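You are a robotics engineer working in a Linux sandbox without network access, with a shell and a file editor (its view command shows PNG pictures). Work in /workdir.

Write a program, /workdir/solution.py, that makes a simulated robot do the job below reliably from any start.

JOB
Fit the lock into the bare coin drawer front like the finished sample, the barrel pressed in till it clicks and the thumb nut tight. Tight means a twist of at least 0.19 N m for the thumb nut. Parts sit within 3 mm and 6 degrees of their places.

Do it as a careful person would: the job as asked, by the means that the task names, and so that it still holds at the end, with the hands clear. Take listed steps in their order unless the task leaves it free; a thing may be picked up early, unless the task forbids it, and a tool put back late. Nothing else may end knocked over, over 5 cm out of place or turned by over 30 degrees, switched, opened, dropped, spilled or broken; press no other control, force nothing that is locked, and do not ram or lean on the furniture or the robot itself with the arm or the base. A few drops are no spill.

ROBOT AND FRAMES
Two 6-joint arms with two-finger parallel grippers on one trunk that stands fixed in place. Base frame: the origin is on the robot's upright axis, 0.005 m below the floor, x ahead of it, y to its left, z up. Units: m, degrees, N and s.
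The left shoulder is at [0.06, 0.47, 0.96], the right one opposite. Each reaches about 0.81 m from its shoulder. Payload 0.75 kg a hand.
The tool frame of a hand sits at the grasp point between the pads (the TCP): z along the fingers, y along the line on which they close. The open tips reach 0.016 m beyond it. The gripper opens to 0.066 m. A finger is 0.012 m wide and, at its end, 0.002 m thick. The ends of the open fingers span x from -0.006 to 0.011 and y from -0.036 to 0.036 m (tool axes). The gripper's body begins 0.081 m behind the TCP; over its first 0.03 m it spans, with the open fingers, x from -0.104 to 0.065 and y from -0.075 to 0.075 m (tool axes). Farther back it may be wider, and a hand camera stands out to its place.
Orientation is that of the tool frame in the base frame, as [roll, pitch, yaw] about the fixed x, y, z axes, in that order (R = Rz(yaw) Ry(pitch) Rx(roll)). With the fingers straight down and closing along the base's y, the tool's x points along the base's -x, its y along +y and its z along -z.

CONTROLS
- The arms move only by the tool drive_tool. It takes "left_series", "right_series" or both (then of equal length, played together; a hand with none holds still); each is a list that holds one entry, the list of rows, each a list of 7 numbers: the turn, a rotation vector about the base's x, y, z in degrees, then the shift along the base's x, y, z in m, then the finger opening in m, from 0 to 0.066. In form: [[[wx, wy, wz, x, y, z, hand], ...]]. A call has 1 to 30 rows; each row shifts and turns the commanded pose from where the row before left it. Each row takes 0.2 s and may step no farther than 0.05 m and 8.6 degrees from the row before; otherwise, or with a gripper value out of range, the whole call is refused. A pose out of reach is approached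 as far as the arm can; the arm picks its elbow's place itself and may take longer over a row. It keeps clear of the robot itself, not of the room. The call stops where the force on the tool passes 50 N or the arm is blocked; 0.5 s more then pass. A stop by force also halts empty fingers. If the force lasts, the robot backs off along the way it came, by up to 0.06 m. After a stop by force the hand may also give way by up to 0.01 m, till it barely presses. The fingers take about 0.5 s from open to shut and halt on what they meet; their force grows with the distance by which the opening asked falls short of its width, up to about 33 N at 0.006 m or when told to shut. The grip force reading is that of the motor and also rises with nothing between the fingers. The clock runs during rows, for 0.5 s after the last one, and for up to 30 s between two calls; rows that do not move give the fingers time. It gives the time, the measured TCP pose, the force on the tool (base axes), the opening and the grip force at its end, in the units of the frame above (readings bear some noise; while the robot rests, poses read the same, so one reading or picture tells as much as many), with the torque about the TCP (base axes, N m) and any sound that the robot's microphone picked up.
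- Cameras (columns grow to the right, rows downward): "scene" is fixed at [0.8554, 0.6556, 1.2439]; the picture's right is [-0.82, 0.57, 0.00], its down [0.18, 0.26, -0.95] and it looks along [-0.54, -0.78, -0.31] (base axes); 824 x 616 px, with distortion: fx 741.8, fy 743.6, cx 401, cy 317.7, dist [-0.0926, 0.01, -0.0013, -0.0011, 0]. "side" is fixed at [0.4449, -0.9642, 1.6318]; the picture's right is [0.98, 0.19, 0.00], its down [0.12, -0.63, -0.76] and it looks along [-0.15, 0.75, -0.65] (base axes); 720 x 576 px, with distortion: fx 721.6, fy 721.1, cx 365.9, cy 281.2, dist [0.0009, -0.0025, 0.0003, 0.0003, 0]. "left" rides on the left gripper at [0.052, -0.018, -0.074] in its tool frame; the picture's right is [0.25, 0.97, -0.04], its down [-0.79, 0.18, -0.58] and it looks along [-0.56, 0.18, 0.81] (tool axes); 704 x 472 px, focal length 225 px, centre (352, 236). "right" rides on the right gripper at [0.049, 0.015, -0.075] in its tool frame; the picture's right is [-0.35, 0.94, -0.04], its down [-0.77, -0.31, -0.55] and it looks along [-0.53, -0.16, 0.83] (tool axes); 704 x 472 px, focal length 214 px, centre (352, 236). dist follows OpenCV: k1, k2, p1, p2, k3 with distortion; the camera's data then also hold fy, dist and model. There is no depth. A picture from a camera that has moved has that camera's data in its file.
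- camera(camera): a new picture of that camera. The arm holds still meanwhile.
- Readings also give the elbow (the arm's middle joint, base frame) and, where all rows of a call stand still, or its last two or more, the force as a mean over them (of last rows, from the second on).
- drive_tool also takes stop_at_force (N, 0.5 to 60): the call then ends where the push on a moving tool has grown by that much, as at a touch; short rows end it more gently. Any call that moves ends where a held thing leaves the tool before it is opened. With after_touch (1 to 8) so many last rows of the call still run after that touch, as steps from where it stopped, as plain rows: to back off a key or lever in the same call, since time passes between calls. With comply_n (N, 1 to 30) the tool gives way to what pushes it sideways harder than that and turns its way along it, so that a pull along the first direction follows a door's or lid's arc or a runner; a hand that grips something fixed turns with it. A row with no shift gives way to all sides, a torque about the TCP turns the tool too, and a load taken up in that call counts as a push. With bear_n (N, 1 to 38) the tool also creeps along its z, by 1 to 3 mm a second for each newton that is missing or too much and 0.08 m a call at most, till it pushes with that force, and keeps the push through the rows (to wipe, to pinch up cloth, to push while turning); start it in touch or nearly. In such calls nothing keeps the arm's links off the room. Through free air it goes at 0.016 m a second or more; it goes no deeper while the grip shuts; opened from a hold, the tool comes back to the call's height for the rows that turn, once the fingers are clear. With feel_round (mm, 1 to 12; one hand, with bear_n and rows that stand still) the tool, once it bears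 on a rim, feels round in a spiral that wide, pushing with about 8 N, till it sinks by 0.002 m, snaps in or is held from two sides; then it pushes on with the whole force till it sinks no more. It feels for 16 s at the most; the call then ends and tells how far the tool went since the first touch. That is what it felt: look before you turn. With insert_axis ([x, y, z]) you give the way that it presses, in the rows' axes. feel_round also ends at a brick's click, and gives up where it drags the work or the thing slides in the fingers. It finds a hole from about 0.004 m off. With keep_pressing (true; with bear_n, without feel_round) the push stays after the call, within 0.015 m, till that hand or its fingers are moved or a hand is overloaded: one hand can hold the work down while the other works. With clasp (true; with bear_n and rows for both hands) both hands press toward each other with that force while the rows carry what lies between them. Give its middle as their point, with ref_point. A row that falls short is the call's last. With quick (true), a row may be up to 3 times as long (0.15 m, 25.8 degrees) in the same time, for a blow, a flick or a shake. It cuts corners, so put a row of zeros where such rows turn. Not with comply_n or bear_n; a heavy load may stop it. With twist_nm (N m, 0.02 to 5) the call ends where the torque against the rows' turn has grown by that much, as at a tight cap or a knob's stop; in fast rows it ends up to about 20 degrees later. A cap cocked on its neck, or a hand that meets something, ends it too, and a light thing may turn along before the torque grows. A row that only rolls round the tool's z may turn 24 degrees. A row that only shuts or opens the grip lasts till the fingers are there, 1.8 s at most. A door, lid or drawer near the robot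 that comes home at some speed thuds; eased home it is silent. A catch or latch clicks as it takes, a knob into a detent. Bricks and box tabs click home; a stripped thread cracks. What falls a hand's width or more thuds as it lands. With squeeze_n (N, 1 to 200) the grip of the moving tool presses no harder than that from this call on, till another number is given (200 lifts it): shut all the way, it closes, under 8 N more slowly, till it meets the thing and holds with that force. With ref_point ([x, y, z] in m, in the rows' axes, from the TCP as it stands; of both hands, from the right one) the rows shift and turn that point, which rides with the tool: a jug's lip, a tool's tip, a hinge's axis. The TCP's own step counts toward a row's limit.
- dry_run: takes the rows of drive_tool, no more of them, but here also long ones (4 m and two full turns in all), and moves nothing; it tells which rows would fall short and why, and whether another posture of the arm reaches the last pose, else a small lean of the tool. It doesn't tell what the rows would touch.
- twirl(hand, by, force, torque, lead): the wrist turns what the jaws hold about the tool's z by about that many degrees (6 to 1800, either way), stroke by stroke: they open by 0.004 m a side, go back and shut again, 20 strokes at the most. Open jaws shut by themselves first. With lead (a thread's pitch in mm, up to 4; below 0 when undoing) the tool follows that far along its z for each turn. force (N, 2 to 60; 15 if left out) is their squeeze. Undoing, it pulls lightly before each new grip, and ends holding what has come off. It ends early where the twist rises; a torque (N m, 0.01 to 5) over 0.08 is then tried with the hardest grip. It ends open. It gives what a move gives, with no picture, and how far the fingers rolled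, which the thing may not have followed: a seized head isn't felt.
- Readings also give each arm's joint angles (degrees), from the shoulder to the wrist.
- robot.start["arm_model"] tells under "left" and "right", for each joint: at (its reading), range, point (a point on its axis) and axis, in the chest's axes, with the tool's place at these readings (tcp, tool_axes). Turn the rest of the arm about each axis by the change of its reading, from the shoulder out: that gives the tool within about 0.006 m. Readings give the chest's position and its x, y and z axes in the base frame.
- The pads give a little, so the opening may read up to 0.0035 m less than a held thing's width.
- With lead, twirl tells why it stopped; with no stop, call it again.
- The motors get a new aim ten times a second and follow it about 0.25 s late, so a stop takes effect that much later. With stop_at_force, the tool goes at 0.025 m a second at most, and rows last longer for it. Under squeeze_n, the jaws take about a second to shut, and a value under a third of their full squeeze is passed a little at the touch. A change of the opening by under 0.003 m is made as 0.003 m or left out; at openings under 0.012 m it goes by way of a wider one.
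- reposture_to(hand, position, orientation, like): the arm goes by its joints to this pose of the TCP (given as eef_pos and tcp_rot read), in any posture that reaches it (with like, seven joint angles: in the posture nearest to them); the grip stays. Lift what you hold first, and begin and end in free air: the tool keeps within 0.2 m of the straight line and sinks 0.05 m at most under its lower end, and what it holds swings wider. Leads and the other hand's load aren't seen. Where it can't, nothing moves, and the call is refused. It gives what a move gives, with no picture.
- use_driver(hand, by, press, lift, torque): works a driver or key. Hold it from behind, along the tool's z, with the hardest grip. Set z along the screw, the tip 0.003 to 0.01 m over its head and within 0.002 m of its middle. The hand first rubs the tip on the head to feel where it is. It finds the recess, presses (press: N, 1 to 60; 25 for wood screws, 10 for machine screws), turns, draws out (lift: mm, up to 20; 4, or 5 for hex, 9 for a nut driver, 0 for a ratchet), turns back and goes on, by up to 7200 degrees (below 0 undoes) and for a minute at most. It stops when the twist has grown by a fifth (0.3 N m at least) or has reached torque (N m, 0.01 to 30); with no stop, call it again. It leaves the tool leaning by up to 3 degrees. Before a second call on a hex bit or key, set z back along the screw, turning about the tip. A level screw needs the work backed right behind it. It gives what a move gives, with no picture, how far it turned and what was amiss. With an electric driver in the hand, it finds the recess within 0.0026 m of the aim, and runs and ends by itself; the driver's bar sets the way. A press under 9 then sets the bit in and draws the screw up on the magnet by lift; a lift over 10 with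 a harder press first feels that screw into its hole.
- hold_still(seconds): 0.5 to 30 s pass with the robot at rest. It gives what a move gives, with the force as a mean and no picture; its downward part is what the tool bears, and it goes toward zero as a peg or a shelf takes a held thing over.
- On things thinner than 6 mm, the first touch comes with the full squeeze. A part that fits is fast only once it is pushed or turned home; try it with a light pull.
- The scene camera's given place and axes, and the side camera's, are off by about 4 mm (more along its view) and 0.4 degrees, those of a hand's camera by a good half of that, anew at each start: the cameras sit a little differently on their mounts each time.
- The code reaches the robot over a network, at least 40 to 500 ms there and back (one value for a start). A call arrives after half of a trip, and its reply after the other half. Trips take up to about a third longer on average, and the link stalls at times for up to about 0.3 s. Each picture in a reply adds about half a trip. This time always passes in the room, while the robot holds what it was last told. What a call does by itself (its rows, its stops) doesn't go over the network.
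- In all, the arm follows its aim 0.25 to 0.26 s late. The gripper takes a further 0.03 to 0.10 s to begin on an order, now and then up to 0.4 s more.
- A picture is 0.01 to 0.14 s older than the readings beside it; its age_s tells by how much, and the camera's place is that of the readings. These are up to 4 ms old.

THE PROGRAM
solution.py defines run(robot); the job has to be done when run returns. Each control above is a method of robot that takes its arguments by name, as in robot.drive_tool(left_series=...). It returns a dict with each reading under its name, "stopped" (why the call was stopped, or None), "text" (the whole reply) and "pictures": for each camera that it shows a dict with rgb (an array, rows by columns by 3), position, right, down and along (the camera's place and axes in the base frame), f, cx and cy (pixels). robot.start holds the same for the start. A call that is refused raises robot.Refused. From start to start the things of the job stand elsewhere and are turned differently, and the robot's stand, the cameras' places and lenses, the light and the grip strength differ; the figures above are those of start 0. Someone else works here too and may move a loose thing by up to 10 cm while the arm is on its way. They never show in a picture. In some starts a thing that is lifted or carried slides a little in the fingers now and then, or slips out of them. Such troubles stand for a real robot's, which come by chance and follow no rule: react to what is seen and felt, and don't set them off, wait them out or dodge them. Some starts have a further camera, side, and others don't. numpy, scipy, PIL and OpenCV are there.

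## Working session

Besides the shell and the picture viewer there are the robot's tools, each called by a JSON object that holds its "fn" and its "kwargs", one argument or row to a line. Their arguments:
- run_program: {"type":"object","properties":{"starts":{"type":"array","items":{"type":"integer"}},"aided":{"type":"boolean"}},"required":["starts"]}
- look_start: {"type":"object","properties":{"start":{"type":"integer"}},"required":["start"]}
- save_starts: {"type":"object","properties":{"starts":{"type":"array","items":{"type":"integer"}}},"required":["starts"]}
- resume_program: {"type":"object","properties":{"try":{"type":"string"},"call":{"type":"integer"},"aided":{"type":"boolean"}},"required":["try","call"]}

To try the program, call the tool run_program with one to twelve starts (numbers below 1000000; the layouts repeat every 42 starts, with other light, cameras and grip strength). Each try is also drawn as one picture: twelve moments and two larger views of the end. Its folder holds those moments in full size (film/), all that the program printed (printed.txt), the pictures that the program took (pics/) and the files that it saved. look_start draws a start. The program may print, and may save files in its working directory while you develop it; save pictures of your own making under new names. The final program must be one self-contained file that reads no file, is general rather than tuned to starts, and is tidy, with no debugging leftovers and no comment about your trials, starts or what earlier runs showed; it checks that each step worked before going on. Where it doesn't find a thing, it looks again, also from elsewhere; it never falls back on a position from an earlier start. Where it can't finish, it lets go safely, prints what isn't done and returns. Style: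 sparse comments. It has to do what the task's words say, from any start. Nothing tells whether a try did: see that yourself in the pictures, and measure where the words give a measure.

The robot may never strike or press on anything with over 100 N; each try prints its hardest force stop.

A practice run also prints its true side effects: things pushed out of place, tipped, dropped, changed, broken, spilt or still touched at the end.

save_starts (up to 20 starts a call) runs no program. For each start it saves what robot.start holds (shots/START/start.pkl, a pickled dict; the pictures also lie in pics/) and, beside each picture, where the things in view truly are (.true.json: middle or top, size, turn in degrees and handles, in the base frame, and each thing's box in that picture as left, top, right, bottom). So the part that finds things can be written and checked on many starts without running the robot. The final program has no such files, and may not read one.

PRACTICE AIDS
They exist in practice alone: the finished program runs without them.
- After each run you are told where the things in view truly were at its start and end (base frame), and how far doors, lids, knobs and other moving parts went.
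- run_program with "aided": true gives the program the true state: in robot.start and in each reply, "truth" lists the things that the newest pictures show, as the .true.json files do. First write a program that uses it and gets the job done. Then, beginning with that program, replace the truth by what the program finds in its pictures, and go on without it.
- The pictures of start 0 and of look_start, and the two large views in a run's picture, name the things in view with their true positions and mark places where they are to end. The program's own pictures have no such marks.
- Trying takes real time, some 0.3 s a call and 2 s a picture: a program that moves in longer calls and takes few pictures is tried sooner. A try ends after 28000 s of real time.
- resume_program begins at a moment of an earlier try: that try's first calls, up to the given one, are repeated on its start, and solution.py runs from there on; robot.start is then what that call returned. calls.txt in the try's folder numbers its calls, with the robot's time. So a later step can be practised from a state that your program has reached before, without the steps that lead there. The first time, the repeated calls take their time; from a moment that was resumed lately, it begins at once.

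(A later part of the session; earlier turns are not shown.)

```bash
cd /workdir; ls; wc -l src/*.py; cat mk.sh; cat src/e_job.py
```

```text
__pycache__
at.sh
ba.py
bias.py
bp.py
common.py
crop.py
dims.json
dp.py
e1.py
e2.py
e3.py
e4.py
ed.py
endv.py
ev.sh
f.sh
fake.py
geo.py
ih.py
inj.py
kin.py
ks.py
lg.sh
lib.py
log.txt
mk.sh
mont.py
nutoff.py
nz.py
old
ov.py
pics
ro.py
rp.py
runs
sc.py
shots
sm.sh
solution.py
src
start0
t12.py
t13.py
t14.py
t15.py
t16.py
t17.py
t18.py
t19.py
t20.py
t21.py
t22.py
td.sh
tmp
tq.py
tq.sh
ty.py
x0.py
x1.py
x2.py
x3.py
x4.py
x5.py
x6.py
x7.py
x8.py
zoom.py
  266 src/a_geo.py
  212 src/b_vision.py
  214 src/c_scene.py
  278 src/d_arm.py
   93 src/dev.py
  989 src/e_job.py
 2052 total
#!/bin/bash
cd /workdir; (echo 'import os; os.environ["OPENBLAS_NUM_THREADS"]="1"'; cat src/[a-z]_*.py src/dev.py "$@") > solution.py; cp solution.py lib.py; python -m py_compile solution.py


# ---------------------------------------------------------------- the job

PAD = np.array([1.5, 0.0, 10.0])
TILTS = np.array([-36, -30, -24, -18, -12, -6, 0, 7, 14, 20]) * DEG  # below 0 lowers the camera
SIGHT = np.array([-0.185, 0.0, 1.0])  # in the tool frame, a hand camera's clear line of sight
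HANDOVER = 4.0  # planning cost of putting a part down and taking it again
EASY_REACH = 555.0  # from a shoulder to a hand that points straight down
TIGHT = 0.3  # N m as read, with the wrist's friction and noise
SLID = sigmas(0, 6, 6, 0)
PROPPED = sigmas(8, 4, 4, 5)
ROCKED = sigmas(3, 3, 1.5, 2)
GRIPPED = np.diag([0.5 * DEG, 0.6 * DEG, 0.5 * DEG, 1, 0.4, 0.7])
SLIPPED = np.diag([0.5 * DEG, 6 * DEG, 0.5 * DEG, 2, 0.3, 3])


class GiveUp(Exception):
    pass


def hand_pose(point, yaw, tilt=0.0):
    R = rot(UP * yaw) @ np.diag([-1.0, 1, -1]) @ rot((0, tilt, 0))
    return pose(R, point - R @ PAD)


def tip_depth(tilt):
    """How far the fingertips' lowest corner lies under the middle of the pads."""
    return (TIP[2] - PAD[2]) * np.cos(tilt) + max(-6 * np.sin(tilt), 3 * np.sin(tilt))


def about_pads(held, sigma):
    return adjoint(inv(held) @ flat(*PAD)) @ sigma


def hand_points(opening):
    """Points on the fingers, the gripper's body and its camera, in the tool frame."""
    finger = [(x, side * (opening / 2 + y), TIP[2] - up) for up in (0, 8, 18, 30, 42)
              for x in (-5 - 0.3 * up, 2, 9 + 0.2 * up) for y in (0.1 * up, 3 + 0.44 * up)
              for side in (1, -1)]
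    body = [(x, y, -81) for x in (-104, 65) for y in range(-75, 76, 15)]
    camera = [(x, y, z) for x, z in ((72, -60), (88, -85)) for y in range(-40, 41, 16)]
    return np.array(finger + body + camera)


class Job:
    def __init__(self, robot):
        self.robot = robot
        self.scene = scene = Scene()
        self.sounds = []
        self.arms = [Arm(robot, side, scene, self.sounds) for side in ("left", "right")]
        pictures = robot.start["pictures"]
        self.cameras = [scene.put(Frame(name), None, camera_pose(pictures[name]), sigmas(0.4, 0.4, 4, 7))
                        for name in ("side", "scene") if name in pictures]
        self.table = scene.put(Frame("table"), None, flat(z=860), sigmas(0, 0, 0, 10))
        self.front = Part("front", "grey", Posture(front_shape(), (126, 94, PLATE_TOP), 2))
        self.sample = Part("sample", "red", Posture(sample_shape(), (26, 26, 57), 16))
        self.cam = Part("cam", "dark", Posture(cam_shape(), (74, 21.9, CAM_TOP), 2))
        self.barrel, self.bars, self.nut = make_barrel(), [make_bar(), make_bar()], make_nut()
        self.parts = [self.barrel, *self.bars, self.cam, self.nut]
        self.fitted, self.torques, self.pulls, self.turns = [], [], 0, 0.0
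        self.surveyed = self.disturbed = self.tight = False
        self.tray_outline = self.latest = self.held_width = None
        self.rails = None  # the pose of the cam on its rests in the tray
        self.bare = np.zeros((0, 2))  # points that are known to be on the table

    # ------------------------------------------------------------ looking

    def view(self, camera):
        return View(self.robot.camera(camera=camera.name)["pictures"][camera.name], camera)

    def look(self, arm, *parts):
        """Take a hand picture and tell for each part whether it is about where it was expected."""
        self.latest = view = self.view(arm.camera)
        if np.trace(self.scene.cov[arm.camera.slot, arm.camera.slot]) > 0.4:
            self.scene.observe(view, arm.tool)
        seen = []
        for part in parts:
            if part.parent is arm.tool:
                seen.append(self.scene.observe(view, part, about_pads(part.local, SLIPPED), not part.seen_in_hand))
                part.seen_in_hand |= seen[-1]
            else:
                jump = PROPPED if part.propped else SLID if part.parent is self.table else ROCKED
                seen.append(self.scene.observe(view, part, jump) or part.propped)
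        return seen

    def in_tray(self, points):
        """How far the points lie inside the tray's outline."""
        if self.tray_outline is None:
            return np.full(np.shape(points)[:-1], -999.0)
        planes = walls(self.tray_outline)
        return -(np.asarray(points)[..., :2] @ planes[:, :2].T + planes[:, 3]).max(-1)

    def find_tray(self, views):
        """The tray is the green rectangle with something red and something brass in it."""
        x, y = np.meshgrid(np.arange(150, 800, 2.0), np.arange(-750, 750, 2.0))
        best = 0
        for view in views:
            back = inv(view.camera.world()) @ self.table.world()

            def top_view(colour, z):
                points = apply(back, np.dstack([x, y, np.full_like(x, z)]))
                return view.colour(colour, points) * view.shows(points.reshape(-1, 3)).reshape(x.shape)
            contents = top_view("red", 14), top_view("brass", 14)
            foot, rim = top_view("green", 2), top_view("green", TRAY_RIM)
            masks = (a & b for level in (0.15, 0.3, 0.6) for a in patches(foot > level) for b in patches(rim > level))
            for mask in masks:
                if mask.sum() < 5000:
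                    continue
                box = cv2.minAreaRect(np.c_[x[mask > 0], y[mask > 0]].astype(np.float32))
                width, length = sorted(box[1])
                score = (sum(min((c * mask).sum() / 50, 1) for c in contents)
                         + 3 * (4 * mask.sum() / width / length - 1) - abs(length / width - 1.42)
                         - abs(length - 245) / 80 - norm(box[0] - self.ahead()[:2]) / 700)
                if score > best:
                    best = score
                    self.tray_outline = apply(flat(*box[0], yaw=box[2] * DEG),
                                              np.c_[rect(*box[1]), np.zeros(4)])[:, :2]
        return best > 0

    def in_front(self, points):
        return (self.front.size / 2 - abs(apply(inv(self.scene.sized(self.front)), points)))[..., :2].min(-1)

    def on_rails(self, points):
        if self.rails is None:
            return np.full(np.shape(points)[:-1], -999.0)
        return (RAILS / 2 - abs(apply(inv(self.rails), points))[..., :2]).min(-1)

    def resting_places(self, view, part, spots):
        """Those of some spots on the table where the part could be seen, at each height it may lie at."""
        back = inv(view.camera.world()) @ self.table.world()
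        if self.surveyed:
            spots = spots[self.on_table(spots) > -110]
        inside = self.in_tray(spots)
        if part is self.front:
            spots = spots[inside < -25]
        elif part is self.sample:
            eye = inv(back)[:3, 3]
            behind = eye + (spots - eye) * (eye[2] - NUT_TOP) / (eye[2] - part.size[2])
            spots = spots[(inside < -50) & (self.in_tray(behind) < 0)]
        else:
            on_front = self.in_front(spots) > 0
            railed = part is self.cam and (self.rails is None or self.on_rails(spots) > 0)
            spots[:, 2] = np.maximum((inside > 0) * np.where(railed, RAIL_TOP, TRAY_FLOOR), on_front * PLATE_TOP)
            spots = np.concatenate([spots] + [spots[on_front] + z * UP for z in (10, 20)[:len(self.fitted)]])
            spots = spots[view.shows(apply(back, spots + part.size[2] * UP), self.scene.occluders(view, part))]
        spots = spots[view.shows(apply(back, spots))]
        if len(spots):
            core = part.skin * (*(part.size[:2].min() / part.size[:2]), 1)
            spots = spots[view.colour(part.colour, apply(back, spots[:, None] + core)).mean(1) > 0.3]
        return spots

    def doubt(self, part, T):
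        """What speaks against a part having this pose on the table, as a loss of score."""
        doubt = 0.08 * sum(norm(T[:2, 3] - place[:2]) < part.size[0] / 4 + 5 for place in part.doubts)
        if part.tipped:
            doubt += 0.02 * (1 - part.shape.pose[2, 2])
        if part in self.bars:
            for twin in (bar for bar in self.bars if bar.parent and bar is not part):
                beside = abs(inv(twin.world()) @ T)
                doubt += beside[1, 0] < 0.25 and beside[1, 3] < 9 and beside[0, 3] < 60
            doubt += 0.15 * (abs(self.in_front(apply(T, [(-20, 0, 0), (20, 0, 0)]))) < 9).all()
        return doubt

    def candidates(self, view, part, centre, radius):
        """The likeliest poses of a part near a centre."""
        back = inv(view.camera.world()) @ self.table.world()
        step = 4 if part is self.front else 3
        turn = min(0.3, 3.2 * step / part.size[0])
        yaws = np.linspace(0, 2 * np.pi / part.symmetry, max(int(2 * np.pi / part.symmetry / turn), 1), False)
        found = []
        for tile in grid(centre, radius + 12 * step, 25 * step):
            spots = grid(tile, 12 * step, step)
            spots = self.resting_places(view, part, spots[norm(spots[:, :2] - centre[:2], axis=1) < radius])
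            for yaw in yaws if len(spots) else ():
                T = back @ flat(*spots.mean(0), yaw) @ np.diag([self.scene.scale] * 3 + [1])
                scores = view.scan(part, T, (spots - spots.mean(0)) @ back[:3, :3].T)
                T = flat(*spots[scores.argmax()], yaw)
                found.append((scores.max() - self.doubt(part, T), T))
        kept = []
        for _, T in sorted(found, key=lambda item: -item[0]):
            near = [K for K in kept if norm(K[:2, 3] - T[:2, 3]) < 8]
            if len(kept) < 6 + 2 * part.strayed and all(part.symmetry == 1 and K[:3, 0] @ T[:3, 0] < 0.5 for K in near):
                kept.append(T)
        return kept

    def may_lean(self, part, T):
        """Whether a part with this pose on the table could be resting on something."""
        foot = apply(self.table.world() @ T, part.footprint())
        inside = self.in_tray(foot)
        gaps = [other.shape.gaps(apply(inv(other.world()), foot * (1, 1, 0) + (other.world()[2, 3] + 5) * UP)).min()
                for other in self.parts if other.parent and other is not part]
        return (min(gaps, default=9) < 1 or (inside.min() < 5 and inside.max() > -1)
                or self.in_front(foot).max() > -1 or self.on_rails(foot).max() > 0)

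    def find(self, views, part, centre, radius, needed=0.38):
        """Search the pictures for a part; if it is found, the filter takes it up anew."""
        scene = self.scene
        sigma = sigmas(0.05, 4, 4, {self.front: 0.01, self.cam: 4}.get(part, 0.5))
        was, cov, ahead = (part.parent, part.local, part.posture), scene.cov.copy(), part.world()[:3, 0]
        anyhow = part.strayed and part is not self.front

        def suppose(posture, view, T, leaning):
            part.assume(posture)
            scene.put(part, self.table, max(T @ part.turns, key=lambda K: K[:3, 0] @ ahead),
                      PROPPED if leaning else sigma)
            scene.tie(view, part)
        best, choice = needed, None
        for posture, view in product(part.postures if anyhow else part.postures[:1], views):
            part.assume(posture)
            for T in self.candidates(view, part, centre, radius):
                leaning = anyhow and self.may_lean(part, T)
                for free in range(1 + leaning):
                    suppose(posture, view, T, free)
                    score, fitted = scene.likeness(view, part)
                    score = score * (1 - 0.15 * free) - self.doubt(part, fitted)
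                    if score > needed:
                        score += sum(max(scene.match(v, part).score - 0.25, 0) for v in views if v is not view)
                    if score > best:
                        best, choice = score, (posture, view, T, leaning)
        if choice:
            suppose(*choice)
            views = sorted(views, key=lambda view: view is not choice[1])
            if any([scene.observe(view, part) for view in views]):
                part.propped = choice[3] or part.misses > 1
                return True
        part.parent, part.local, posture = was
        part.assume(posture)
        scene.cov = np.pad(cov, (0, len(scene.cov) - len(cov)))
        return False

    def nearest_arm(self, point):
        return min(self.arms, key=lambda arm: norm(point[:2] - arm.shoulder[:2]))

    def overlook(self, point, height=130):
        """Hold a hand at a height where its camera sees a point clear of the fingers."""
        arm = self.nearest_arm(point)
        out = point[:2] - arm.shoulder[:2]
        poses = np.array([hand_pose(height * UP, np.arctan2(out[1], out[0]), tilt) for tilt in TILTS[TILTS <= 0]])
        eyes, rays = (poses @ arm.camera.local)[:, :3, 3], poses[:, :3, :3] @ SIGHT
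        poses[:, :3, 3] += np.r_[point[:2], self.table.local[2, 3]] - eyes + rays * eyes[:, 2:] / rays[:, 2:]
        self.travel(arm, poses[np.minimum(arm.effort(flat(z=-20) @ poses), 1000).argmin()], 60)
        return arm

    def outlooks(self, centre):
        """Pictures to search, with where and how far: close by, from the fixed cameras, then all round."""
        yield [self.view(self.overlook(centre, 110).camera)], centre, 150
        yield [self.view(camera) for camera in self.cameras], centre, 150
        points = [centre + (*shift, 0) for shift in ((80, 0), (-70, 0), (0, 130), (0, -130), (90, 130), (90, -130))]
        if self.tray_outline is not None:
            points += [np.r_[self.tray_outline.mean(0), 0], self.front.world()[:3, 3]]
        for point in points:
            yield [self.view(self.overlook(point).camera)], point, 150
        for arm in self.arms:
            self.park(arm)
        yield [self.view(camera) for camera in self.cameras], centre, 350

    def search(self, part):
        """Find a part that is not where it was, and see from close above how it lies."""
        part.strayed = True
        if part.parent:
            centre = part.world()[:3, 3]
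        else:
            centre = self.ahead() if part is self.front else np.r_[self.tray_outline.mean(0), 0]
        for needed in (0.39, SEEN):
            for views, point, radius in self.outlooks(centre):
                if self.find(views, part, point, radius, needed - 0.03) and self.inspect(part, needed):
                    part.strayed = False
< truncated lines 348-744 >
... may rest on something to a free spot."""
        if part.misses % 3 == 2 and self.may_lean(part, part.local):
            return self.drag_clear(part)
        grasps, costs = self.grasps(part)
        costs = costs + 2 * part.misses * self.scene.rng.random(len(costs))
        total = np.array([costs + self.awkwardness(arm, part.level() @ grasps, part, 12) for arm in self.arms])
        a, g = np.unravel_index(total.argmin(), total.shape)
        if self.pick(self.arms[a], part, grasps[g]):
            self.set_down(self.arms[a], part)

    def insert(self, arm, part):
        """Bring a held part into its seat, let go and tell whether it sits right."""
        scene, origin, grasp = self.scene, np.zeros(3), inv(part.local)
        seats = self.seats(part)
        choice = self.awkwardness(arm, seats @ grasp, part, 2).argmin()
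        if part.tipped:
            self.set_down(arm, part, seats[choice])
            return False

        def seat():
            return self.seats(part)[choice]

        def offset():
            scene.loosen(self.front, sigmas(0, 0.3, 0.5, 0))
            self.look(arm, self.front, part)
            return (part.world() - seat())[:3, 3]

        def lower(shift, height, tolerance, steps):
            arm.guide(part, origin, flat(*shift) @ seat(), height, tolerance, steps)
            return self.still_held(arm, part)
        self.travel(arm, flat(z=self.table.local[2, 3] + 68 - seat()[2, 3]) @ seat() @ inv(part.local))
        if not self.still_held(arm, part):
            return False
        if not self.look(arm, self.front, part)[0]:
            self.front.strayed = not self.find([self.latest] + [self.view(camera) for camera in self.cameras],
                                               self.front, self.front.world()[:3, 3], 130)
            return False
        entry, deep = {self.barrel: (7.5, 6.5), self.cam: (9, 3.5), self.nut: (9, 3)}.get(part, (4.5, 3))
        drift = np.zeros(2)
        for attempt in range(5):
            # A bar comes down short of its stop and is pushed up to it afterwards.
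            short = (2.5 + attempt / 2) * (part in self.bars) * seat()[:2, 0]
            shift = short - drift + scene.rng.normal(size=2) * 0.12 * attempt
            for _ in range(2):
                if not lower(shift, entry + 6, 0.8, 8):
                    return False
                if norm(offset()[:2] - shift) < 1.5:
                    break
            if not lower(shift, entry - 2, 0.5, 18) or (arm.load < arm.TOUCH and not lower(shift, -3, 1.0, 9)):
                return False
            rest = offset()
            if part is self.barrel and (self.latched() or rest[2] < deep or norm(rest[:2]) < 0.4 * attempt):
                if self.press_home(arm):
                    break
                rest = offset()
            if rest[2] < deep and part.world()[2, 2] > np.cos(8 * DEG):
                break
            drift = np.clip(drift + 0.25 * (rest[:2] - short), -0.6, 0.6)
            arm.relax()
            arm.rise(entry + 12 - (part.world() - seat())[2, 3])
            if attempt == 4 or norm(apply(part.local @ grasp, TIP) - TIP) > 6:
                part.propped = self.disturbed = True
                return False
        for _ in range(2 if part in self.bars else 0):
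            if rest @ seat()[:3, 0] > -0.5:
                arm.relax()
                if not lower(-1.5 * seat()[:2, 0], rest[2], 1.0, 6):
                    return False
                rest = offset()
        grasp = inv(part.local)
        self.let_go(arm, part, self.front, (inv(self.front.world()) @ seat())[2, 3])
        arm.rise(15, 60)
        seated = self.sits_right(arm, part)
        if part is self.barrel:
            return self.latched() or (not part.strayed and self.press_shoulders(arm, grasp))
        return seated

    def latched(self):
        """Whether the barrel has been heard to snap into its catch and not to pop out again."""
        return [word for word in ("pop", *self.sounds) if word in ("snap", "click", "pop")][-1] != "pop"

    def press_home(self, arm):
        start = arm.tip()
        for _ in range(20):
            if self.latched() or arm.load > 40 or abs(arm.tip() - start).max() > 7.5 or arm.press(3):
                break
        arm.relax()
        return self.latched()

    def press_shoulders(self, arm, grasp):
        """Press on the barrel from above where it stands in its hole."""
        for _ in range(2):
            goal = self.barrel.level() @ flat(z=SHOULDER - apply(grasp, TIP)[2]) @ grasp
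            arm.guide(arm.tool, PAD, goal, 14, 1.2)
            arm.grip(15 * self.scene.scale)
            arm.guide(arm.tool, PAD, goal, -5, 0.8, 20)
            self.press_home(arm)
            arm.grip(30)
            arm.rise(35)
            if self.latched() or not all(self.look(arm, self.front, self.barrel)):
                break
        return self.latched()

    def misfit(self, part):
        return min(inv(self.seats(part)) @ part.world(), key=lambda T: norm(T - np.eye(4)))

    def in_place(self, part):
        """Whether a part that was just seen has the pose that it is to end in."""
        if part in self.bars and self.scene.pin_shows(self.latest, part, self.scene.match(self.latest, part)) < 0.15:
            part.strayed = True
        if part.strayed or part.tipped:
            return False
        if part is self.nut:
            along, across, height, tilt = 5, 5, 9, 20
        elif part in self.bars and self.cam not in self.fitted:
            along, across, height, tilt = 2.1, 1.5, 1.5, 3.5
        else:
            along, across, height, tilt = 3, 3, 2.5, 6
        error = self.misfit(part)
        return norm(error[:2, 3] / (along, across)) < 1 and error[2, 3] < height and error[2, 2] > np.cos(tilt * DEG)

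    def sits_right(self, arm, part):
        """Check a part on the front, if need be with a second look."""
        self.scene.loosen(self.front, sigmas(0, 1.5, 3, 0))
        for height in (None, 65):
            arm = self.visit_front(height) if height else arm
            part.strayed = not all(self.look(arm, self.front, part))
            if self.in_place(part):
                return True
        return False

    def check_fitted(self):
        """See whether the topmost fitted parts are still in place."""
        self.disturbed = False
        top = self.fitted[-1:] if self.cam in self.fitted else [bar for bar in self.bars if bar in self.fitted]
        arm = self.visit_front(80)
        for part in top if self.turns < 2 else ():
            if not self.sits_right(arm, part):
                self.fitted.remove(part)
                self.turns = 0.0

    def loose(self):
        return [part for part in self.parts if part not in self.fitted]

    def carried(self):
        return next(((arm, part) for arm, part in product(self.arms, self.parts) if part.parent is arm.tool),
                    (None, None))

    def next_part(self):
        """The first loose part; of the two bars, one that is in the hand or in the way on the front."""
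        alike = [part for part in self.loose() if part.name == self.loose()[0].name]
        return max(alike, key=lambda part: (part is self.carried()[1], self.in_front(part.world()[:3, 3]) > -30))

    def advance(self, part):
        """Take the next step toward fitting a part."""
        nearer = None if self.fitted or self.pulls > 3 else self.nearer_place()
        arm, held = self.carried()
        if held and (held is not part or nearer is not None or self.disturbed or self.front.strayed):
            return self.set_down(arm, held)
        if self.front.strayed:
            return self.visit_front()
        if part.failures > 20:
            raise GiveUp(f"the {part.name} would not go into its place")
        if part.strayed or not part.parent:
            return self.search(part)
        if part is self.nut and not held and self.in_place(part):
            # Its thread may have caught, so lifting it would pull the barrel out.
            self.expect_nut()
            return self.fitted.append(part)
        if part.propped:
            part.failures += 1
            return self.lay_flat(part)
        if self.disturbed:
            return self.check_fitted()
        if nearer is not None:
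            return self.draw_near(nearer)
        arm, grasp, spot = self.plan(part, arm)
        if not held and not self.pick(arm, part, grasp):
            part.failures += 1
        elif spot is not None:
            self.set_down(arm, part, spot)
        elif self.insert(arm, part):
            self.fitted.append(part)
            self.disturbed |= self.loose()[:1] == [self.cam]
        else:
            part.failures += 1

    # ------------------------------------------------------------ tightening

    def expect_nut(self):
        self.nut.propped = False
        self.scene.put(self.nut, self.front, flat(z=self.nut_height() * self.scene.scale), sigmas(1.5, 0, 1.5, 0.4))

    def nut_grasp(self, yaw, tilt):
        centre = apply(self.nut.world(), 10 * UP)
        centre[2] = self.front.world()[2, 3] + self.nut_height() * self.scene.scale + 5 + tip_depth(tilt)
        return hand_pose(centre, yaw, tilt) @ flat(PAD[0])

    def plan_stroke(self):
        """The arm, tilt, first yaw and sweep of the longest clockwise stroke within reach."""
        options = []
        for arm in self.arms:
            out = (self.nut.world()[:3, 3] - arm.shoulder)[:2]
            middle = np.arctan2(out[1], out[0])
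            for tilt in TILTS[TILTS <= 0]:
                halves = np.arange(0, 156, 5) * DEG
                reach = norm(arm.wrist_vector(np.array([self.nut_grasp(middle + a, tilt) for a in halves])), axis=1)
                half = halves[reach < arm.REACH].max(initial=0)
                options.append((half * (1 + 0.9 * tilt) - reach[0] / 1e4, arm, tilt, middle + half, 2 * half))
        return max(options, key=lambda option: option[0])[1:]

    def take_nut(self, arm, yaw, tilt):
        nut, scene = self.nut, self.scene
        opening = nut.size[1] * scene.scale + 12
        if norm(arm.tip() - nut.world()[:3, 3]) > 50:
            self.travel(arm, flat(z=45) @ self.nut_grasp(yaw, tilt), 60)
            if not any(self.look(arm, self.front, nut)):
                return False
        arm.move(flat(z=22) @ self.nut_grasp(yaw, tilt), opening)
        overshoot = np.clip(self.nut_height() - THREAD_END + 2, 2.5, 5)
        if self.reach_for(arm, nut, inv(nut.level()) @ self.nut_grasp(yaw, tilt), overshoot):
            return True
        arm.grip(opening)
        arm.rise(30)
        return False

    def strained(self):
        return sum(torque > 0.6 * TIGHT for torque in self.torques)

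    def stroke(self):
        """Turn the nut as far as the wrist goes, or till it is tight."""
        arm, tilt, yaw, sweep = self.plan_stroke()
        if not self.take_nut(arm, yaw, tilt):
            return self.check_fitted()
        if not self.latched() and not self.press_home(arm):
            raise GiveUp("the barrel has come out of its catch")
        wrench = Wrench(arm, apply(self.nut.world(), 10 * UP), self.front.world()[:3, 3])
        wrench.centre()
        firm = False
        for _ in range(150):
            if wrench.angle >= sweep or wrench.stopped or self.tight or arm.width < self.held_width - 1.5:
                break
            near = self.turns + wrench.angle / (2 * np.pi) > 4.5
            firm = arm.torque > (0.1 if firm else 0.14)
            # Only the push on the nut keeps the front from turning along.
            step, force = (4, 24 if self.strained() < 8 else 33) if firm else (16, 11) if near else (32, 8)
            wrench.turn(min(step * DEG, sweep - wrench.angle + 1e-6), force)
            self.torques.append(arm.torque)
            high = sorted([0] * 6 + self.torques[-10:], reverse=True)
            self.tight = ((high[0] > 1.4 * TIGHT and high[1] > TIGHT) or high[5] > TIGHT
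                          or (self.strained() > 25 and high[4] > 0.85 * TIGHT))
        self.turns += wrench.angle / (2 * np.pi)
        if self.tight:
            # Take the strain off and bring the barrel back to the middle of its play.
            wrench.turn(-4 * DEG, 12)
            wrench.turn(-2.5 * DEG, 10)
            wrench.centre()
        self.expect_nut()
        self.scene.loosen(self.front, sigmas(0, 3, 2, 0))
        arm.relax()
        arm.grip(arm.width + 13)
        arm.rise(18)

    def upright(self):
        """Look at the tight lock from two sides and tell whether the barrel stands straight."""
        arm, tilt, yaw, sweep = self.plan_stroke()
        self.scene.loosen(self.nut, sigmas(0, 0, 0, 2))
        for share in (0.8, 0.2):
            self.travel(arm, flat(z=28) @ self.nut_grasp(yaw - share * sweep, tilt), 60)
            if not any(self.look(arm, self.front, self.nut)):
                self.visit_front()
                return False
        if self.turns < 4 and self.misfit(self.nut)[2, 3] > 2.5:
            raise GiveUp("the nut is jammed above the cam")
        return norm(apply(self.nut.local, 10 * UP)[:2]) < 1.5

    def check_whole(self):
        arm = self.visit_front(90)
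        for part in (*self.bars, self.cam):
            if not self.sits_right(arm, part):
                self.fitted.remove(part)
                raise GiveUp(f"the {part.name} does not look right")

    def work(self):
        self.survey()
        checks = 0
        for _ in range(200):
            if self.barrel in self.fitted and self.cam not in self.fitted and not self.latched():
                self.fitted.remove(self.barrel)
            if self.loose():
                self.advance(self.next_part())
            elif not self.tight:
                if self.turns > 14 or self.strained() > 90:
                    raise GiveUp("the nut does not come tight")
                self.stroke()
            elif self.upright():
                return self.check_whole()
            elif checks == 3:
                raise GiveUp("the barrel may lean in its seat")
            else:
                checks, self.tight, self.torques = checks + 1, False, []
        raise GiveUp("too many steps were needed")

    def withdraw(self):
        arm, held = self.carried()
        if held:
            spot = self.free_spot(arm, held)
            self.travel(arm, flat(z=60) @ spot @ inv(held.local))
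            arm.guide(held, np.zeros(3), spot, -8, 2.0, 16)
            self.let_go(arm, held, self.table, 0)
        for arm in self.arms:
            if not arm.parked:
                arm.grip(max(arm.width + 6, 13))
                self.park(arm)


def run(robot):
    job = Job(robot)
    try:
        job.work()
        print("The lock is fitted and its nut is tight.")
    except (GiveUp, robot.Refused) as reason:
        left = [f"fit the {part.name}" for part in job.parts if part not in job.fitted]
        print(f"Stopped: {reason}. Still to do:", ", ".join(left + ["tighten the nut and check the lock"]))
    job.withdraw()
```

```bash
cd /workdir; sed -n 245,480p src/e_job.py
```

```text
    def outlooks(self, centre):
        """Pictures to search, with where and how far: close by, from the fixed cameras, then all round."""
        yield [self.view(self.overlook(centre, 110).camera)], centre, 150
        yield [self.view(camera) for camera in self.cameras], centre, 150
        points = [centre + (*shift, 0) for shift in ((80, 0), (-70, 0), (0, 130), (0, -130), (90, 130), (90, -130))]
        if self.tray_outline is not None:
            points += [np.r_[self.tray_outline.mean(0), 0], self.front.world()[:3, 3]]
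        for point in points:
            yield [self.view(self.overlook(point).camera)], point, 150
        for arm in self.arms:
            self.park(arm)
        yield [self.view(camera) for camera in self.cameras], centre, 350

    def search(self, part):
        """Find a part that is not where it was, and see from close above how it lies."""
        part.strayed = True
        if part.parent:
            centre = part.world()[:3, 3]
        else:
            centre = self.ahead() if part is self.front else np.r_[self.tray_outline.mean(0), 0]
        for needed in (0.39, SEEN):
            for views, point, radius in self.outlooks(centre):
                if self.find(views, part, point, radius, needed - 0.03) and self.inspect(part, needed):
                    part.strayed = False
                    return
            part.doubts = []
        raise GiveUp(f"the {part.name} was not found")

    def inspect(self, part, needed):
        for _ in range(3):
            place = part.world()[:3, 3]
            near_front = part is not self.front and self.in_front(place) > -30
            self.look(self.overlook(place, 110 if part is self.front else 60), *[self.front] * bool(near_front))
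            if not self.find([self.latest], part, place, 80, needed):
                part.doubts.append(place)
                return False
            if norm(part.world()[:2, 3] - place[:2]) < 25:
                return True
        return False

    def ahead(self):
        return np.mean([arm.shoulder for arm in self.arms], axis=0) + (400, 0, 0)

    def survey(self):
        pictures = self.robot.start["pictures"]
        for arm in self.arms:
            self.scene.observe(View(pictures[arm.name], arm.camera), arm.tool)
        views = [View(pictures[camera.name], camera) for camera in self.cameras]
        self.find_tray(views)
        if self.find(views, self.sample, self.ahead(), 480, SEEN):
            self.bare = circle(140, *self.sample.local[:2, 3])
        if not self.find(views, self.front, self.ahead(), 300, SEEN):
            self.search(self.front)
        self.visit_front()
        self.visit_front(65)
        if not self.find_tray(views):
            for y in (-200, -400, 0, 200):
                if self.find_tray([self.view(self.overlook(self.ahead() + (0, y, 0), 220).camera)]):
                    break
            else:
                raise GiveUp("the parts tray was not found")
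        middle = np.r_[self.tray_outline.mean(0), 0]
        for shift in ((20, 0), (0, 70), (0, -70), (70, 0)):
            missing = [part for part in (self.nut, self.barrel, self.cam, *self.bars) if not part.parent]
            if missing:
                self.look(self.overlook(middle + (*shift, 0)))
                for part in missing:
                    self.find([self.latest], part, middle, 130)
        if self.cam.parent:
            self.rails = self.cam.level()
        self.bare = np.r_[self.bare, apply(self.scene.sized(self.front), self.front.footprint())[:, :2]]
        self.surveyed = True
        if self.stretch(self.front.world()[:3, 3]) > 20:
            self.feel_table()

    def visit_front(self, height=130):
        """Look at the front from above, wherever it has got to."""
        for _ in range(4):
            if self.front.strayed:
                self.search(self.front)
            arm = self.overlook(self.front.world()[:3, 3], height)
            self.front.strayed = not self.look(arm, self.front)[0]
            if not self.front.strayed:
                return arm
        raise GiveUp("the front could not be made out")

    def as_expected(self, arm, part):
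        """Look at a loose part and tell whether it lies as it was thought to."""
        expected = part.world()
        part.strayed = not self.look(arm, *self.with_base(part))[-1]
        if part in self.bars and part.parent is self.table and not (part.strayed or part.tipped or part.propped):
            self.check_direction(part)
        return not part.strayed and (part.symmetry > 4 or abs(part.world() - expected)[:2, :2].max() < 0.3)

    def with_base(self, part):
        return [self.front, part] if part.parent is self.front else [part]

    def check_direction(self, bar):
        """A bar looks much the same either way round, so compare both."""
        score, _ = self.scene.likeness(self.latest, bar, sigmas(0, 1, 2, 0))
        self.scene.turn_round(bar)
        if self.scene.likeness(self.latest, bar, sigmas(0, 1, 2, 0))[0] < score + 0.02:
            self.scene.turn_round(bar)

    # ------------------------------------------------------------ planning

    def seats(self, part):
        """The poses that the part may end in."""
        if part.tipped:
            return self.stands(part)
        if part in self.bars:
            taken = [bar.local[1, 3] for bar in self.bars if bar in self.fitted and bar is not part]
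            places = [turn @ flat(0.2 - PIN_X, GUIDE_Y, PLATE_TOP) for turn in self.front.turns]
            places = [T for T in places if all(T[1, 3] * y < 0 for y in taken)]
        elif part is self.barrel:
            places = [flat(z=HOLE_FLOOR)]
        else:
            x, y = np.clip(apply(self.barrel.local, SHOULDER * UP)[:2] / 2, -0.5, 0.5)
            places = [flat(x, y, HOLE_FLOOR + SHOULDER, np.pi / 2) if part is self.cam
                      else flat(x, y, self.nut_height())]
        return np.array([self.front.world() @ pose(T[:3, :3], T[:3, 3] * self.scene.scale) @ turn
                         for T in places for turn in part.turns])

    def nut_height(self):
        return THREAD_END if self.tight else max(THREAD_START - PITCH * self.turns, THREAD_END)

    def stands(self, part):
        """Poses on free spots from which a tipped part drops a quarter turn nearer to upright."""
        spots = self.spots(part, 18, 1)
        cost = self.exposure(spots[:, :3, 3]) + 3 * self.scene.rng.random(len(spots))
        spots = spots[np.argsort(cost)[:300 // part.symmetry]]
        T = pose(rot(part.posture.righting), 13 * UP) @ flat(z=-part.size[2] / 2) @ part.turns
        return (spots[:, None] @ T).reshape(-1, 4, 4)

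    def grasps(self, part):
        """Tool poses in the part's frame, and a cost for each."""
        height = 1 if part.tipped else {self.barrel: 11.5, self.cam: -0.5}.get(part, 1)
        sides = max(part.symmetry, 2)
        slides = (0, -10, 7) if part in self.bars else (0,)
        if part.propped and part.size[0] > 50:
            slides = range(-24, 25, 8)
        options = [(hand_pose((slide, 0, height + tip_depth(tilt)), i * 2 * np.pi / sides, tilt), abs(slide) / 10)
                   for i in range(sides) for tilt in (TILTS[2::2] if part.tipped else TILTS)
                   for slide in slides]
        if part.posture.handle is not None and not part.propped:
            handle = pose(part.posture.handle[:3, :3], part.posture.handle[:3, 3] * self.scene.scale)
            options += [(turn @ handle @ hand_pose(tip_depth(tilt) * UP, yaw, tilt), 0)
                        for turn in part.turns for yaw, tilt in ((np.pi, -LEAN), (0, LEAN))]
        return map(np.array, zip(*options))

    def on_table(self, points):
        """How far the points lie inside the area that is known to be table."""
        bounds = ConvexHull(np.r_[self.bare, self.tray_outline]).equations
        return -(points[..., :2] @ bounds[:, :2].T + bounds[:, 2]).max(-1)

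    def exposure(self, points):
        """A cost for places from which a thing could tumble off the table."""
        return np.where(self.in_tray(points) > 0, 1, 4) * ramp(self.on_table(points), 60, 15) ** 2

    def crowding(self, points, but, room=6):
        """A cost for sets of points that come near other things, the tray's rim or unknown ground."""
        gaps = [p.shape.gaps(apply(inv(self.scene.sized(p)), points))
                for p in (self.sample, self.front, *self.parts) if p.parent and p is not but]
        above = points[..., 2] - self.table.local[2, 3]
        gaps.append([np.maximum(abs(self.in_tray(points) - 3) - 6, above - TRAY_RIM).min(-1),
                     np.maximum(self.on_table(points) + 110, above - 45).min(-1)])
        return 20 * (ramp(np.concatenate(gaps), room, -4) ** 2).sum(0)

    def awkwardness(self, arm, poses, part, spare):
        points = hand_points(part.size[1] * self.scene.scale + spare)
        cost = arm.effort(poses)
        cost[cost < 1000] += self.crowding(spread_over(poses[cost < 1000], points), part)
        return cost

    def spots(self, part, room=9, symmetry=None):
        """Free poses in the tray and on the table between it and the front."""
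        points = grid(np.r_[self.bare[-4:], self.tray_outline].mean(0), 330, 12)
        points = points[self.on_table(points) > 15]
        points[:, 2] = self.table.local[2, 3] + TRAY_FLOOR * (self.in_tray(points) > 0)
        points = points[self.on_rails(points) < -15 - part.size[0] / 2]
        yaws = np.arange(0, 2 * np.pi / (symmetry or part.symmetry) - 0.01, np.pi / 8)
        poses = (np.array([flat(*p) for p in points])[:, None] @ [flat(yaw=a) for a in yaws]).reshape(-1, 4, 4)
        cost = self.crowding(spread_over(poses, part.footprint()[::2]), part, room + 12 * part.tipped)
        return poses[cost <= np.sort(cost)[20]]

    def plan(self, part, holder=None):
        """Choose the arm, the grasp and where to put the part: its seat, or a spot for a new grasp."""
        grasps, costs = self.grasps(part)
        seats = self.seats(part)
        costs = costs + max(part.failures - 1, 0) * self.scene.rng.random(len(costs))
        seated = {arm: costs + 2 * self.awkwardness(arm, seats[:, None] @ grasps, part, 2).min(0)
                  for arm in self.arms}
        floor = min(cost.min() for cost in seated.values())
        if holder:
            firsts = {holder: (inv(part.local)[None], np.zeros(1))}
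            cost = 2 * self.awkwardness(holder, seats @ inv(part.local), part, 2)
            best = cost.min() - floor - 3, holder, None, None
        else:
            firsts = {arm: (grasps, self.awkwardness(arm, part.level() @ grasps, part, 12) + costs)
                      for arm in self.arms}
            total = np.array([firsts[arm][1] + seated[arm] - floor for arm in self.arms])
            a, g = np.unravel_index(total.argmin(), total.shape)
            best = total[a, g], self.arms[a], grasps[g], None
        spots = self.spots(part) if best[0] > HANDOVER else np.zeros((0, 4, 4))
        exposure = self.exposure(spots[:, :3, 3])
        for arm, (held, picking) in firsts.items():
            some = np.argsort(picking)[:24]
            held, picking = held[some], picking[some] + HANDOVER
            if not len(spots) or picking[0] > best[0]:
                continue
            for other in self.arms:
                some = np.flatnonzero(seated[other] < floor + 30)
                if not len(some):
                    continue
                taken, seating = grasps[some], seated[other][some] - floor
                bound = (exposure + (arm.effort(spots[:, None] @ held) + picking).min(1)
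                         + (other.effort(spots[:, None] @ taken) + seating).min(1))
                order = np.argsort(bound)
                for i in np.r_[order[:30], order[30:400:8]]:
                    if bound[i] > best[0] - 0.2:
                        break
                    giving = self.awkwardness(arm, spots[i] @ held, part, 8) + picking
                    taking = self.awkwardness(other, spots[i] @ taken, part, 12) + seating
                    cost = giving.min() + taking.min() + exposure[i]
                    if cost < best[0]:
                        best = cost, arm, held[giving.argmin()], spots[i]
        if best[0] >= 900 or floor >= 1000:
            raise GiveUp(f"no arm can bring the {part.name} to its place")
        return best[1:]

    # ------------------------------------------------------------ handling

    def clear(self, arm):
        low = self.table.local[2, 3] + 68 - arm.tip()[2]
        return arm.rise(low + 6) if low > 0 else True
```

```bash
cd /workdir; sed -n 480,745p src/e_job.py
```

```text
    def park(self, arm):
        if not arm.parked:
            self.clear(arm)
            x, y, _ = arm.shoulder
            arm.move(hand_pose((x + 230, y * 0.8, self.table.local[2, 3] + 200), -np.sign(y) * 0.5), step=45)
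            arm.parked = True

    def travel(self, arm, goal, opening=None):
        for other in self.arms:
            if other is not arm:
                self.park(other)
        return self.clear(arm) and arm.move(goal, opening)

    def poke(self, arm, point):
        """The most upright pose within reach that has the fingertips at a point."""
        out = point - arm.shoulder
        poses = np.array([hand_pose(point, np.arctan2(out[1], out[0]), tilt) @ flat(*PAD - TIP)
                          for tilt in (-40 * DEG, *TILTS[TILTS <= 0])])
        return poses[np.minimum(arm.effort(poses), 1000).argmin()]

    def feel_table(self):
        """Find by touch how far the table goes on toward the robot."""
        line = self.front.world()[:3, 3] - np.outer(np.arange(0, 300, 5), (1, 0, 0))
        arm = self.nearest_arm(line[0])
        for point in line[self.on_table(line) < -25][:15:5]:
            goal = self.poke(arm, point)
            self.travel(arm, flat(z=40) @ goal, 0)
            felt = abs(arm.guide(arm.tool, TIP, goal, -10, 4, 14)[2]) < 6 and arm.load > arm.TOUCH
            if felt:
                self.bare = np.r_[[arm.tip()[:2]], self.bare]
            arm.relax()
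            self.clear(arm)
            if not felt:
                break

    def draw_near(self, goal):
        """Pull the bare front by its hole to where a hand can stand upright over it."""
        self.pulls += 1
        arm = self.visit_front()
        hook = inv(self.front.world()) @ self.poke(arm, apply(self.front.world(), HOLE_FLOOR * UP))
        arm.move(flat(z=40) @ self.front.world() @ hook, 60)
        if not self.look(arm, self.front)[0]:
            return
        arm.grip(0)
        arm.guide(arm.tool, TIP, self.front.world() @ hook, -3, 2.5, 16)
        arm.drag(goal)
        self.front.local = flat(*(arm.tip() - self.front.world()[:3, 3])[:2]) @ self.front.local
        self.scene.loosen(self.front, SLID)
        self.visit_front()

    def drag_clear(self, part):
        """With the fingertips on top, draw a part away from what keeps the fingers from getting round it."""
        top = apply(self.scene.sized(part), part.size[2] * UP)
        foot = apply(self.scene.sized(part), part.footprint())
        ways = np.c_[circle(60, n=16), np.zeros(16)]
        cost = sum(self.crowding(foot + share * ways[:, None], part, 15) for share in (0.3, 0.6, 1))
        arm = self.nearest_arm(top)
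        self.travel(arm, flat(z=45) @ self.poke(arm, top), 0)
        arm.guide(arm.tool, TIP, self.poke(arm, top), -5, 1.5, 16)
        arm.drag(top + ways[(cost + self.exposure(top + ways)).argmin()])
        part.misses += 1
        part.strayed = self.disturbed = True

    def stretch(self, points):
        return np.min([norm(points[..., :2] - arm.shoulder[:2], axis=-1) for arm in self.arms], axis=0) - EASY_REACH

    def nearer_place(self):
        """If the front is beyond easy reach, a better place to which it can slide freely."""
        start = self.front.world()[:3, 3]
        if self.stretch(start) < 0:
            return None
        goals = grid(start, 210, 7) + start[2] * UP
        goals = goals[self.on_table(goals) > 15]
        stretch = self.stretch(goals)
        cost = (norm(goals - start, axis=1) + 3 * np.maximum(stretch + 20, 0) + 60 * (stretch > -8)
                + 10 * self.exposure(goals))
        foot = apply(self.scene.sized(self.front), self.front.footprint())
        for goal in goals[np.argsort(cost)]:
            crowding = self.crowding(foot + np.linspace(0, 1, 6)[:, None, None] * (goal - start), self.front, 8)
            if crowding.max() <= crowding[0] + 0.1:
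                return goal if self.stretch(goal) < self.stretch(start) - 10 else None
        return None

    def reach_for(self, arm, part, grasp, overshoot=3):
        """From close above, put the open fingers round a part and shut them."""
        by_pin = part in self.bars and abs(grasp[0, 1]) > 0.7
        breadth = (PIN_WIDTH if by_pin else part.size[1]) * self.scene.scale
        aside = flat(*4.5 * part.posture.handle[:3, 0]) if by_pin else np.eye(4)
        arm.guide(arm.tool, PAD, part.level() @ aside @ grasp, part.size[2] + 6, 1.5)
        seen = self.look(arm, *self.with_base(part))
        if not (any(seen) if part in self.fitted else seen[-1]):
            return False
        offset = arm.guide(arm.tool, PAD, part.level() @ aside @ grasp, 0, 1.1, 20, overshoot)
        allowed = min(4, 0.55 * part.size[2])
        if offset[2] > allowed and not by_pin:
            # A finger has come down on something beside the part.
            arm.relax()
            arm.grip(breadth + 3.5)
            offset = arm.guide(arm.tool, PAD, part.level() @ grasp, 0, 1.5, 8, overshoot)
        if part.tipped or part.propped:
            allowed = max(8, 0.6 * part.size[2])
        if not -overshoot - 0.5 < offset[2] < allowed or norm(offset[:2]) > 3 + 2 * by_pin:
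            return False
        if by_pin:
            arm.relax()
            arm.guide(arm.tool, PAD, part.level() @ grasp, offset[2] + 2, 1.2, 6)
        arm.grip(0)
        self.held_width = arm.width
        return arm.width > 2 and -1 < breadth - arm.width < 4.5 + 3 * (part.tipped or part.propped)

    def pick(self, arm, part, grasp):
        opening = part.size[1] * self.scene.scale + 12
        self.travel(arm, flat(z=70) @ part.level() @ grasp, 60)
        if not self.as_expected(arm, part):
            return False
        arm.move(flat(z=40) @ part.level() @ grasp, opening)
        if not self.reach_for(arm, part, grasp):
            arm.grip(opening)
            arm.rise(40)
            part.strayed = True
            part.misses += 1
            part.doubts += [part.world()[:3, 3]] * (part.misses > 1)
            return False
        # The pads centre the part and square it to their faces.
        T = inv(arm.tool.world()) @ part.world()
        R = rot(np.cross(T[:3, :3] @ grasp[:3, 1], (0, 1, 0)))
        middle = apply(T, apply(grasp, PAD))
        T = flat(*middle * (1, 0, 1)) @ pose(R) @ flat(*-middle) @ T
        self.scene.put(part, arm.tool, T, about_pads(T, GRIPPED * (2 if part is self.nut else 1)))
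        part.seen_in_hand, part.misses, part.doubts = False, 0, []
        self.clear(arm)
        return self.still_held(arm, part)

    def still_held(self, arm, part):
        """Tell whether the grip is as it was. If not, put the part down or note where it fell."""
        if arm.width > max(self.held_width - 3, 1.5):
            return True
        arm.grip(0)
        if arm.width > 1.5:
            spot = self.free_spot(arm, part)
            arm.rise(20)
            self.travel(arm, flat(z=85) @ spot @ inv(part.local))
            arm.guide(part, np.zeros(3), spot, 32, 3)
            for _ in range(16):
                if arm.load > arm.TOUCH or arm.width < 1.5 or arm.nudge(-4 * UP):
                    break
            self.let_go(arm, part, self.table, 0)
        self.scene.put(part, self.table, flat(*arm.tip()[:2]), SLID)
        self.disturbed = True
        for other in self.loose():
            other.strayed |= norm(other.world()[:2, 3] - arm.tip()[:2]) < 60
        self.clear(arm)
        return False

    def free_spot(self, arm, part):
        spots = self.spots(part)
        poses = spots @ inv(part.local)
        places = spots[:, :3, 3]
        cost = norm(places - arm.tip(), axis=1) / 50 + 4 * (self.in_tray(places) < 0) + self.exposure(places)
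        some = np.argsort(cost + arm.effort(poses))[:200]
        return spots[some[(cost[some] + self.awkwardness(arm, poses[some], part, 12)).argmin()]]

    def let_go(self, arm, part, parent, height):
        """Release a part that is expected to settle level at a height over its new parent."""
        arm.relax()
        arm.grip(max(arm.width + 6, 13))
        T = inv(parent.world()) @ part.world()
        self.scene.put(part, parent, flat(*T[:2, 3], height, heading(T)), sigmas(0.3, 1.5, 1, 0.3))
        part.strayed, part.propped = part.tipped or part.propped, False
        arm.rise(30)

    def set_down(self, arm, part, spot=None):
        spot = self.free_spot(arm, part) if spot is None else spot
        self.travel(arm, flat(z=60) @ spot @ inv(part.local))
        if self.still_held(arm, part):
            self.look(arm, part)
            arm.guide(part, np.zeros(3), spot, -8, 2.0, 16)
            if self.still_held(arm, part):
                self.let_go(arm, part, self.table, TRAY_FLOOR * (self.in_tray(spot[:3, 3]) > 0))
                arm.rise(35, 60)
                if not part.strayed:
                    self.as_expected(arm, part)

    def lay_flat(self, part):
        """Move a part that may rest on something to a free spot."""
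        if part.misses % 3 == 2 and self.may_lean(part, part.local):
            return self.drag_clear(part)
        grasps, costs = self.grasps(part)
        costs = costs + 2 * part.misses * self.scene.rng.random(len(costs))
        total = np.array([costs + self.awkwardness(arm, part.level() @ grasps, part, 12) for arm in self.arms])
        a, g = np.unravel_index(total.argmin(), total.shape)
        if self.pick(self.arms[a], part, grasps[g]):
            self.set_down(self.arms[a], part)

    def insert(self, arm, part):
        """Bring a held part into its seat, let go and tell whether it sits right."""
        scene, origin, grasp = self.scene, np.zeros(3), inv(part.local)
        seats = self.seats(part)
        choice = self.awkwardness(arm, seats @ grasp, part, 2).argmin()
        if part.tipped:
            self.set_down(arm, part, seats[choice])
            return False

        def seat():
            return self.seats(part)[choice]

        def offset():
            scene.loosen(self.front, sigmas(0, 0.3, 0.5, 0))
            self.look(arm, self.front, part)
            return (part.world() - seat())[:3, 3]

        def lower(shift, height, tolerance, steps):
            arm.guide(part, origin, flat(*shift) @ seat(), height, tolerance, steps)
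            return self.still_held(arm, part)
        self.travel(arm, flat(z=self.table.local[2, 3] + 68 - seat()[2, 3]) @ seat() @ inv(part.local))
        if not self.still_held(arm, part):
            return False
        if not self.look(arm, self.front, part)[0]:
            self.front.strayed = not self.find([self.latest] + [self.view(camera) for camera in self.cameras],
                                               self.front, self.front.world()[:3, 3], 130)
            return False
        entry, deep = {self.barrel: (7.5, 6.5), self.cam: (9, 3.5), self.nut: (9, 3)}.get(part, (4.5, 3))
        drift = np.zeros(2)
        for attempt in range(5):
            # A bar comes down short of its stop and is pushed up to it afterwards.
            short = (2.5 + attempt / 2) * (part in self.bars) * seat()[:2, 0]
            shift = short - drift + scene.rng.normal(size=2) * 0.12 * attempt
            for _ in range(2):
                if not lower(shift, entry + 6, 0.8, 8):
                    return False
                if norm(offset()[:2] - shift) < 1.5:
                    break
            if not lower(shift, entry - 2, 0.5, 18) or (arm.load < arm.TOUCH and not lower(shift, -3, 1.0, 9)):
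                return False
            rest = offset()
            if part is self.barrel and (self.latched() or rest[2] < deep or norm(rest[:2]) < 0.4 * attempt):
                if self.press_home(arm):
                    break
                rest = offset()
            if rest[2] < deep and part.world()[2, 2] > np.cos(8 * DEG):
                break
            drift = np.clip(drift + 0.25 * (rest[:2] - short), -0.6, 0.6)
            arm.relax()
            arm.rise(entry + 12 - (part.world() - seat())[2, 3])
            if attempt == 4 or norm(apply(part.local @ grasp, TIP) - TIP) > 6:
                part.propped = self.disturbed = True
                return False
        for _ in range(2 if part in self.bars else 0):
            if rest @ seat()[:3, 0] > -0.5:
                arm.relax()
                if not lower(-1.5 * seat()[:2, 0], rest[2], 1.0, 6):
                    return False
                rest = offset()
        grasp = inv(part.local)
        self.let_go(arm, part, self.front, (inv(self.front.world()) @ seat())[2, 3])
        arm.rise(15, 60)
        seated = self.sits_right(arm, part)
        if part is self.barrel:
            return self.latched() or (not part.strayed and self.press_shoulders(arm, grasp))
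        return seated

    def latched(self):
        """Whether the barrel has been heard to snap into its catch and not to pop out again."""
        return [word for word in ("pop", *self.sounds) if word in ("snap", "click", "pop")][-1] != "pop"
```

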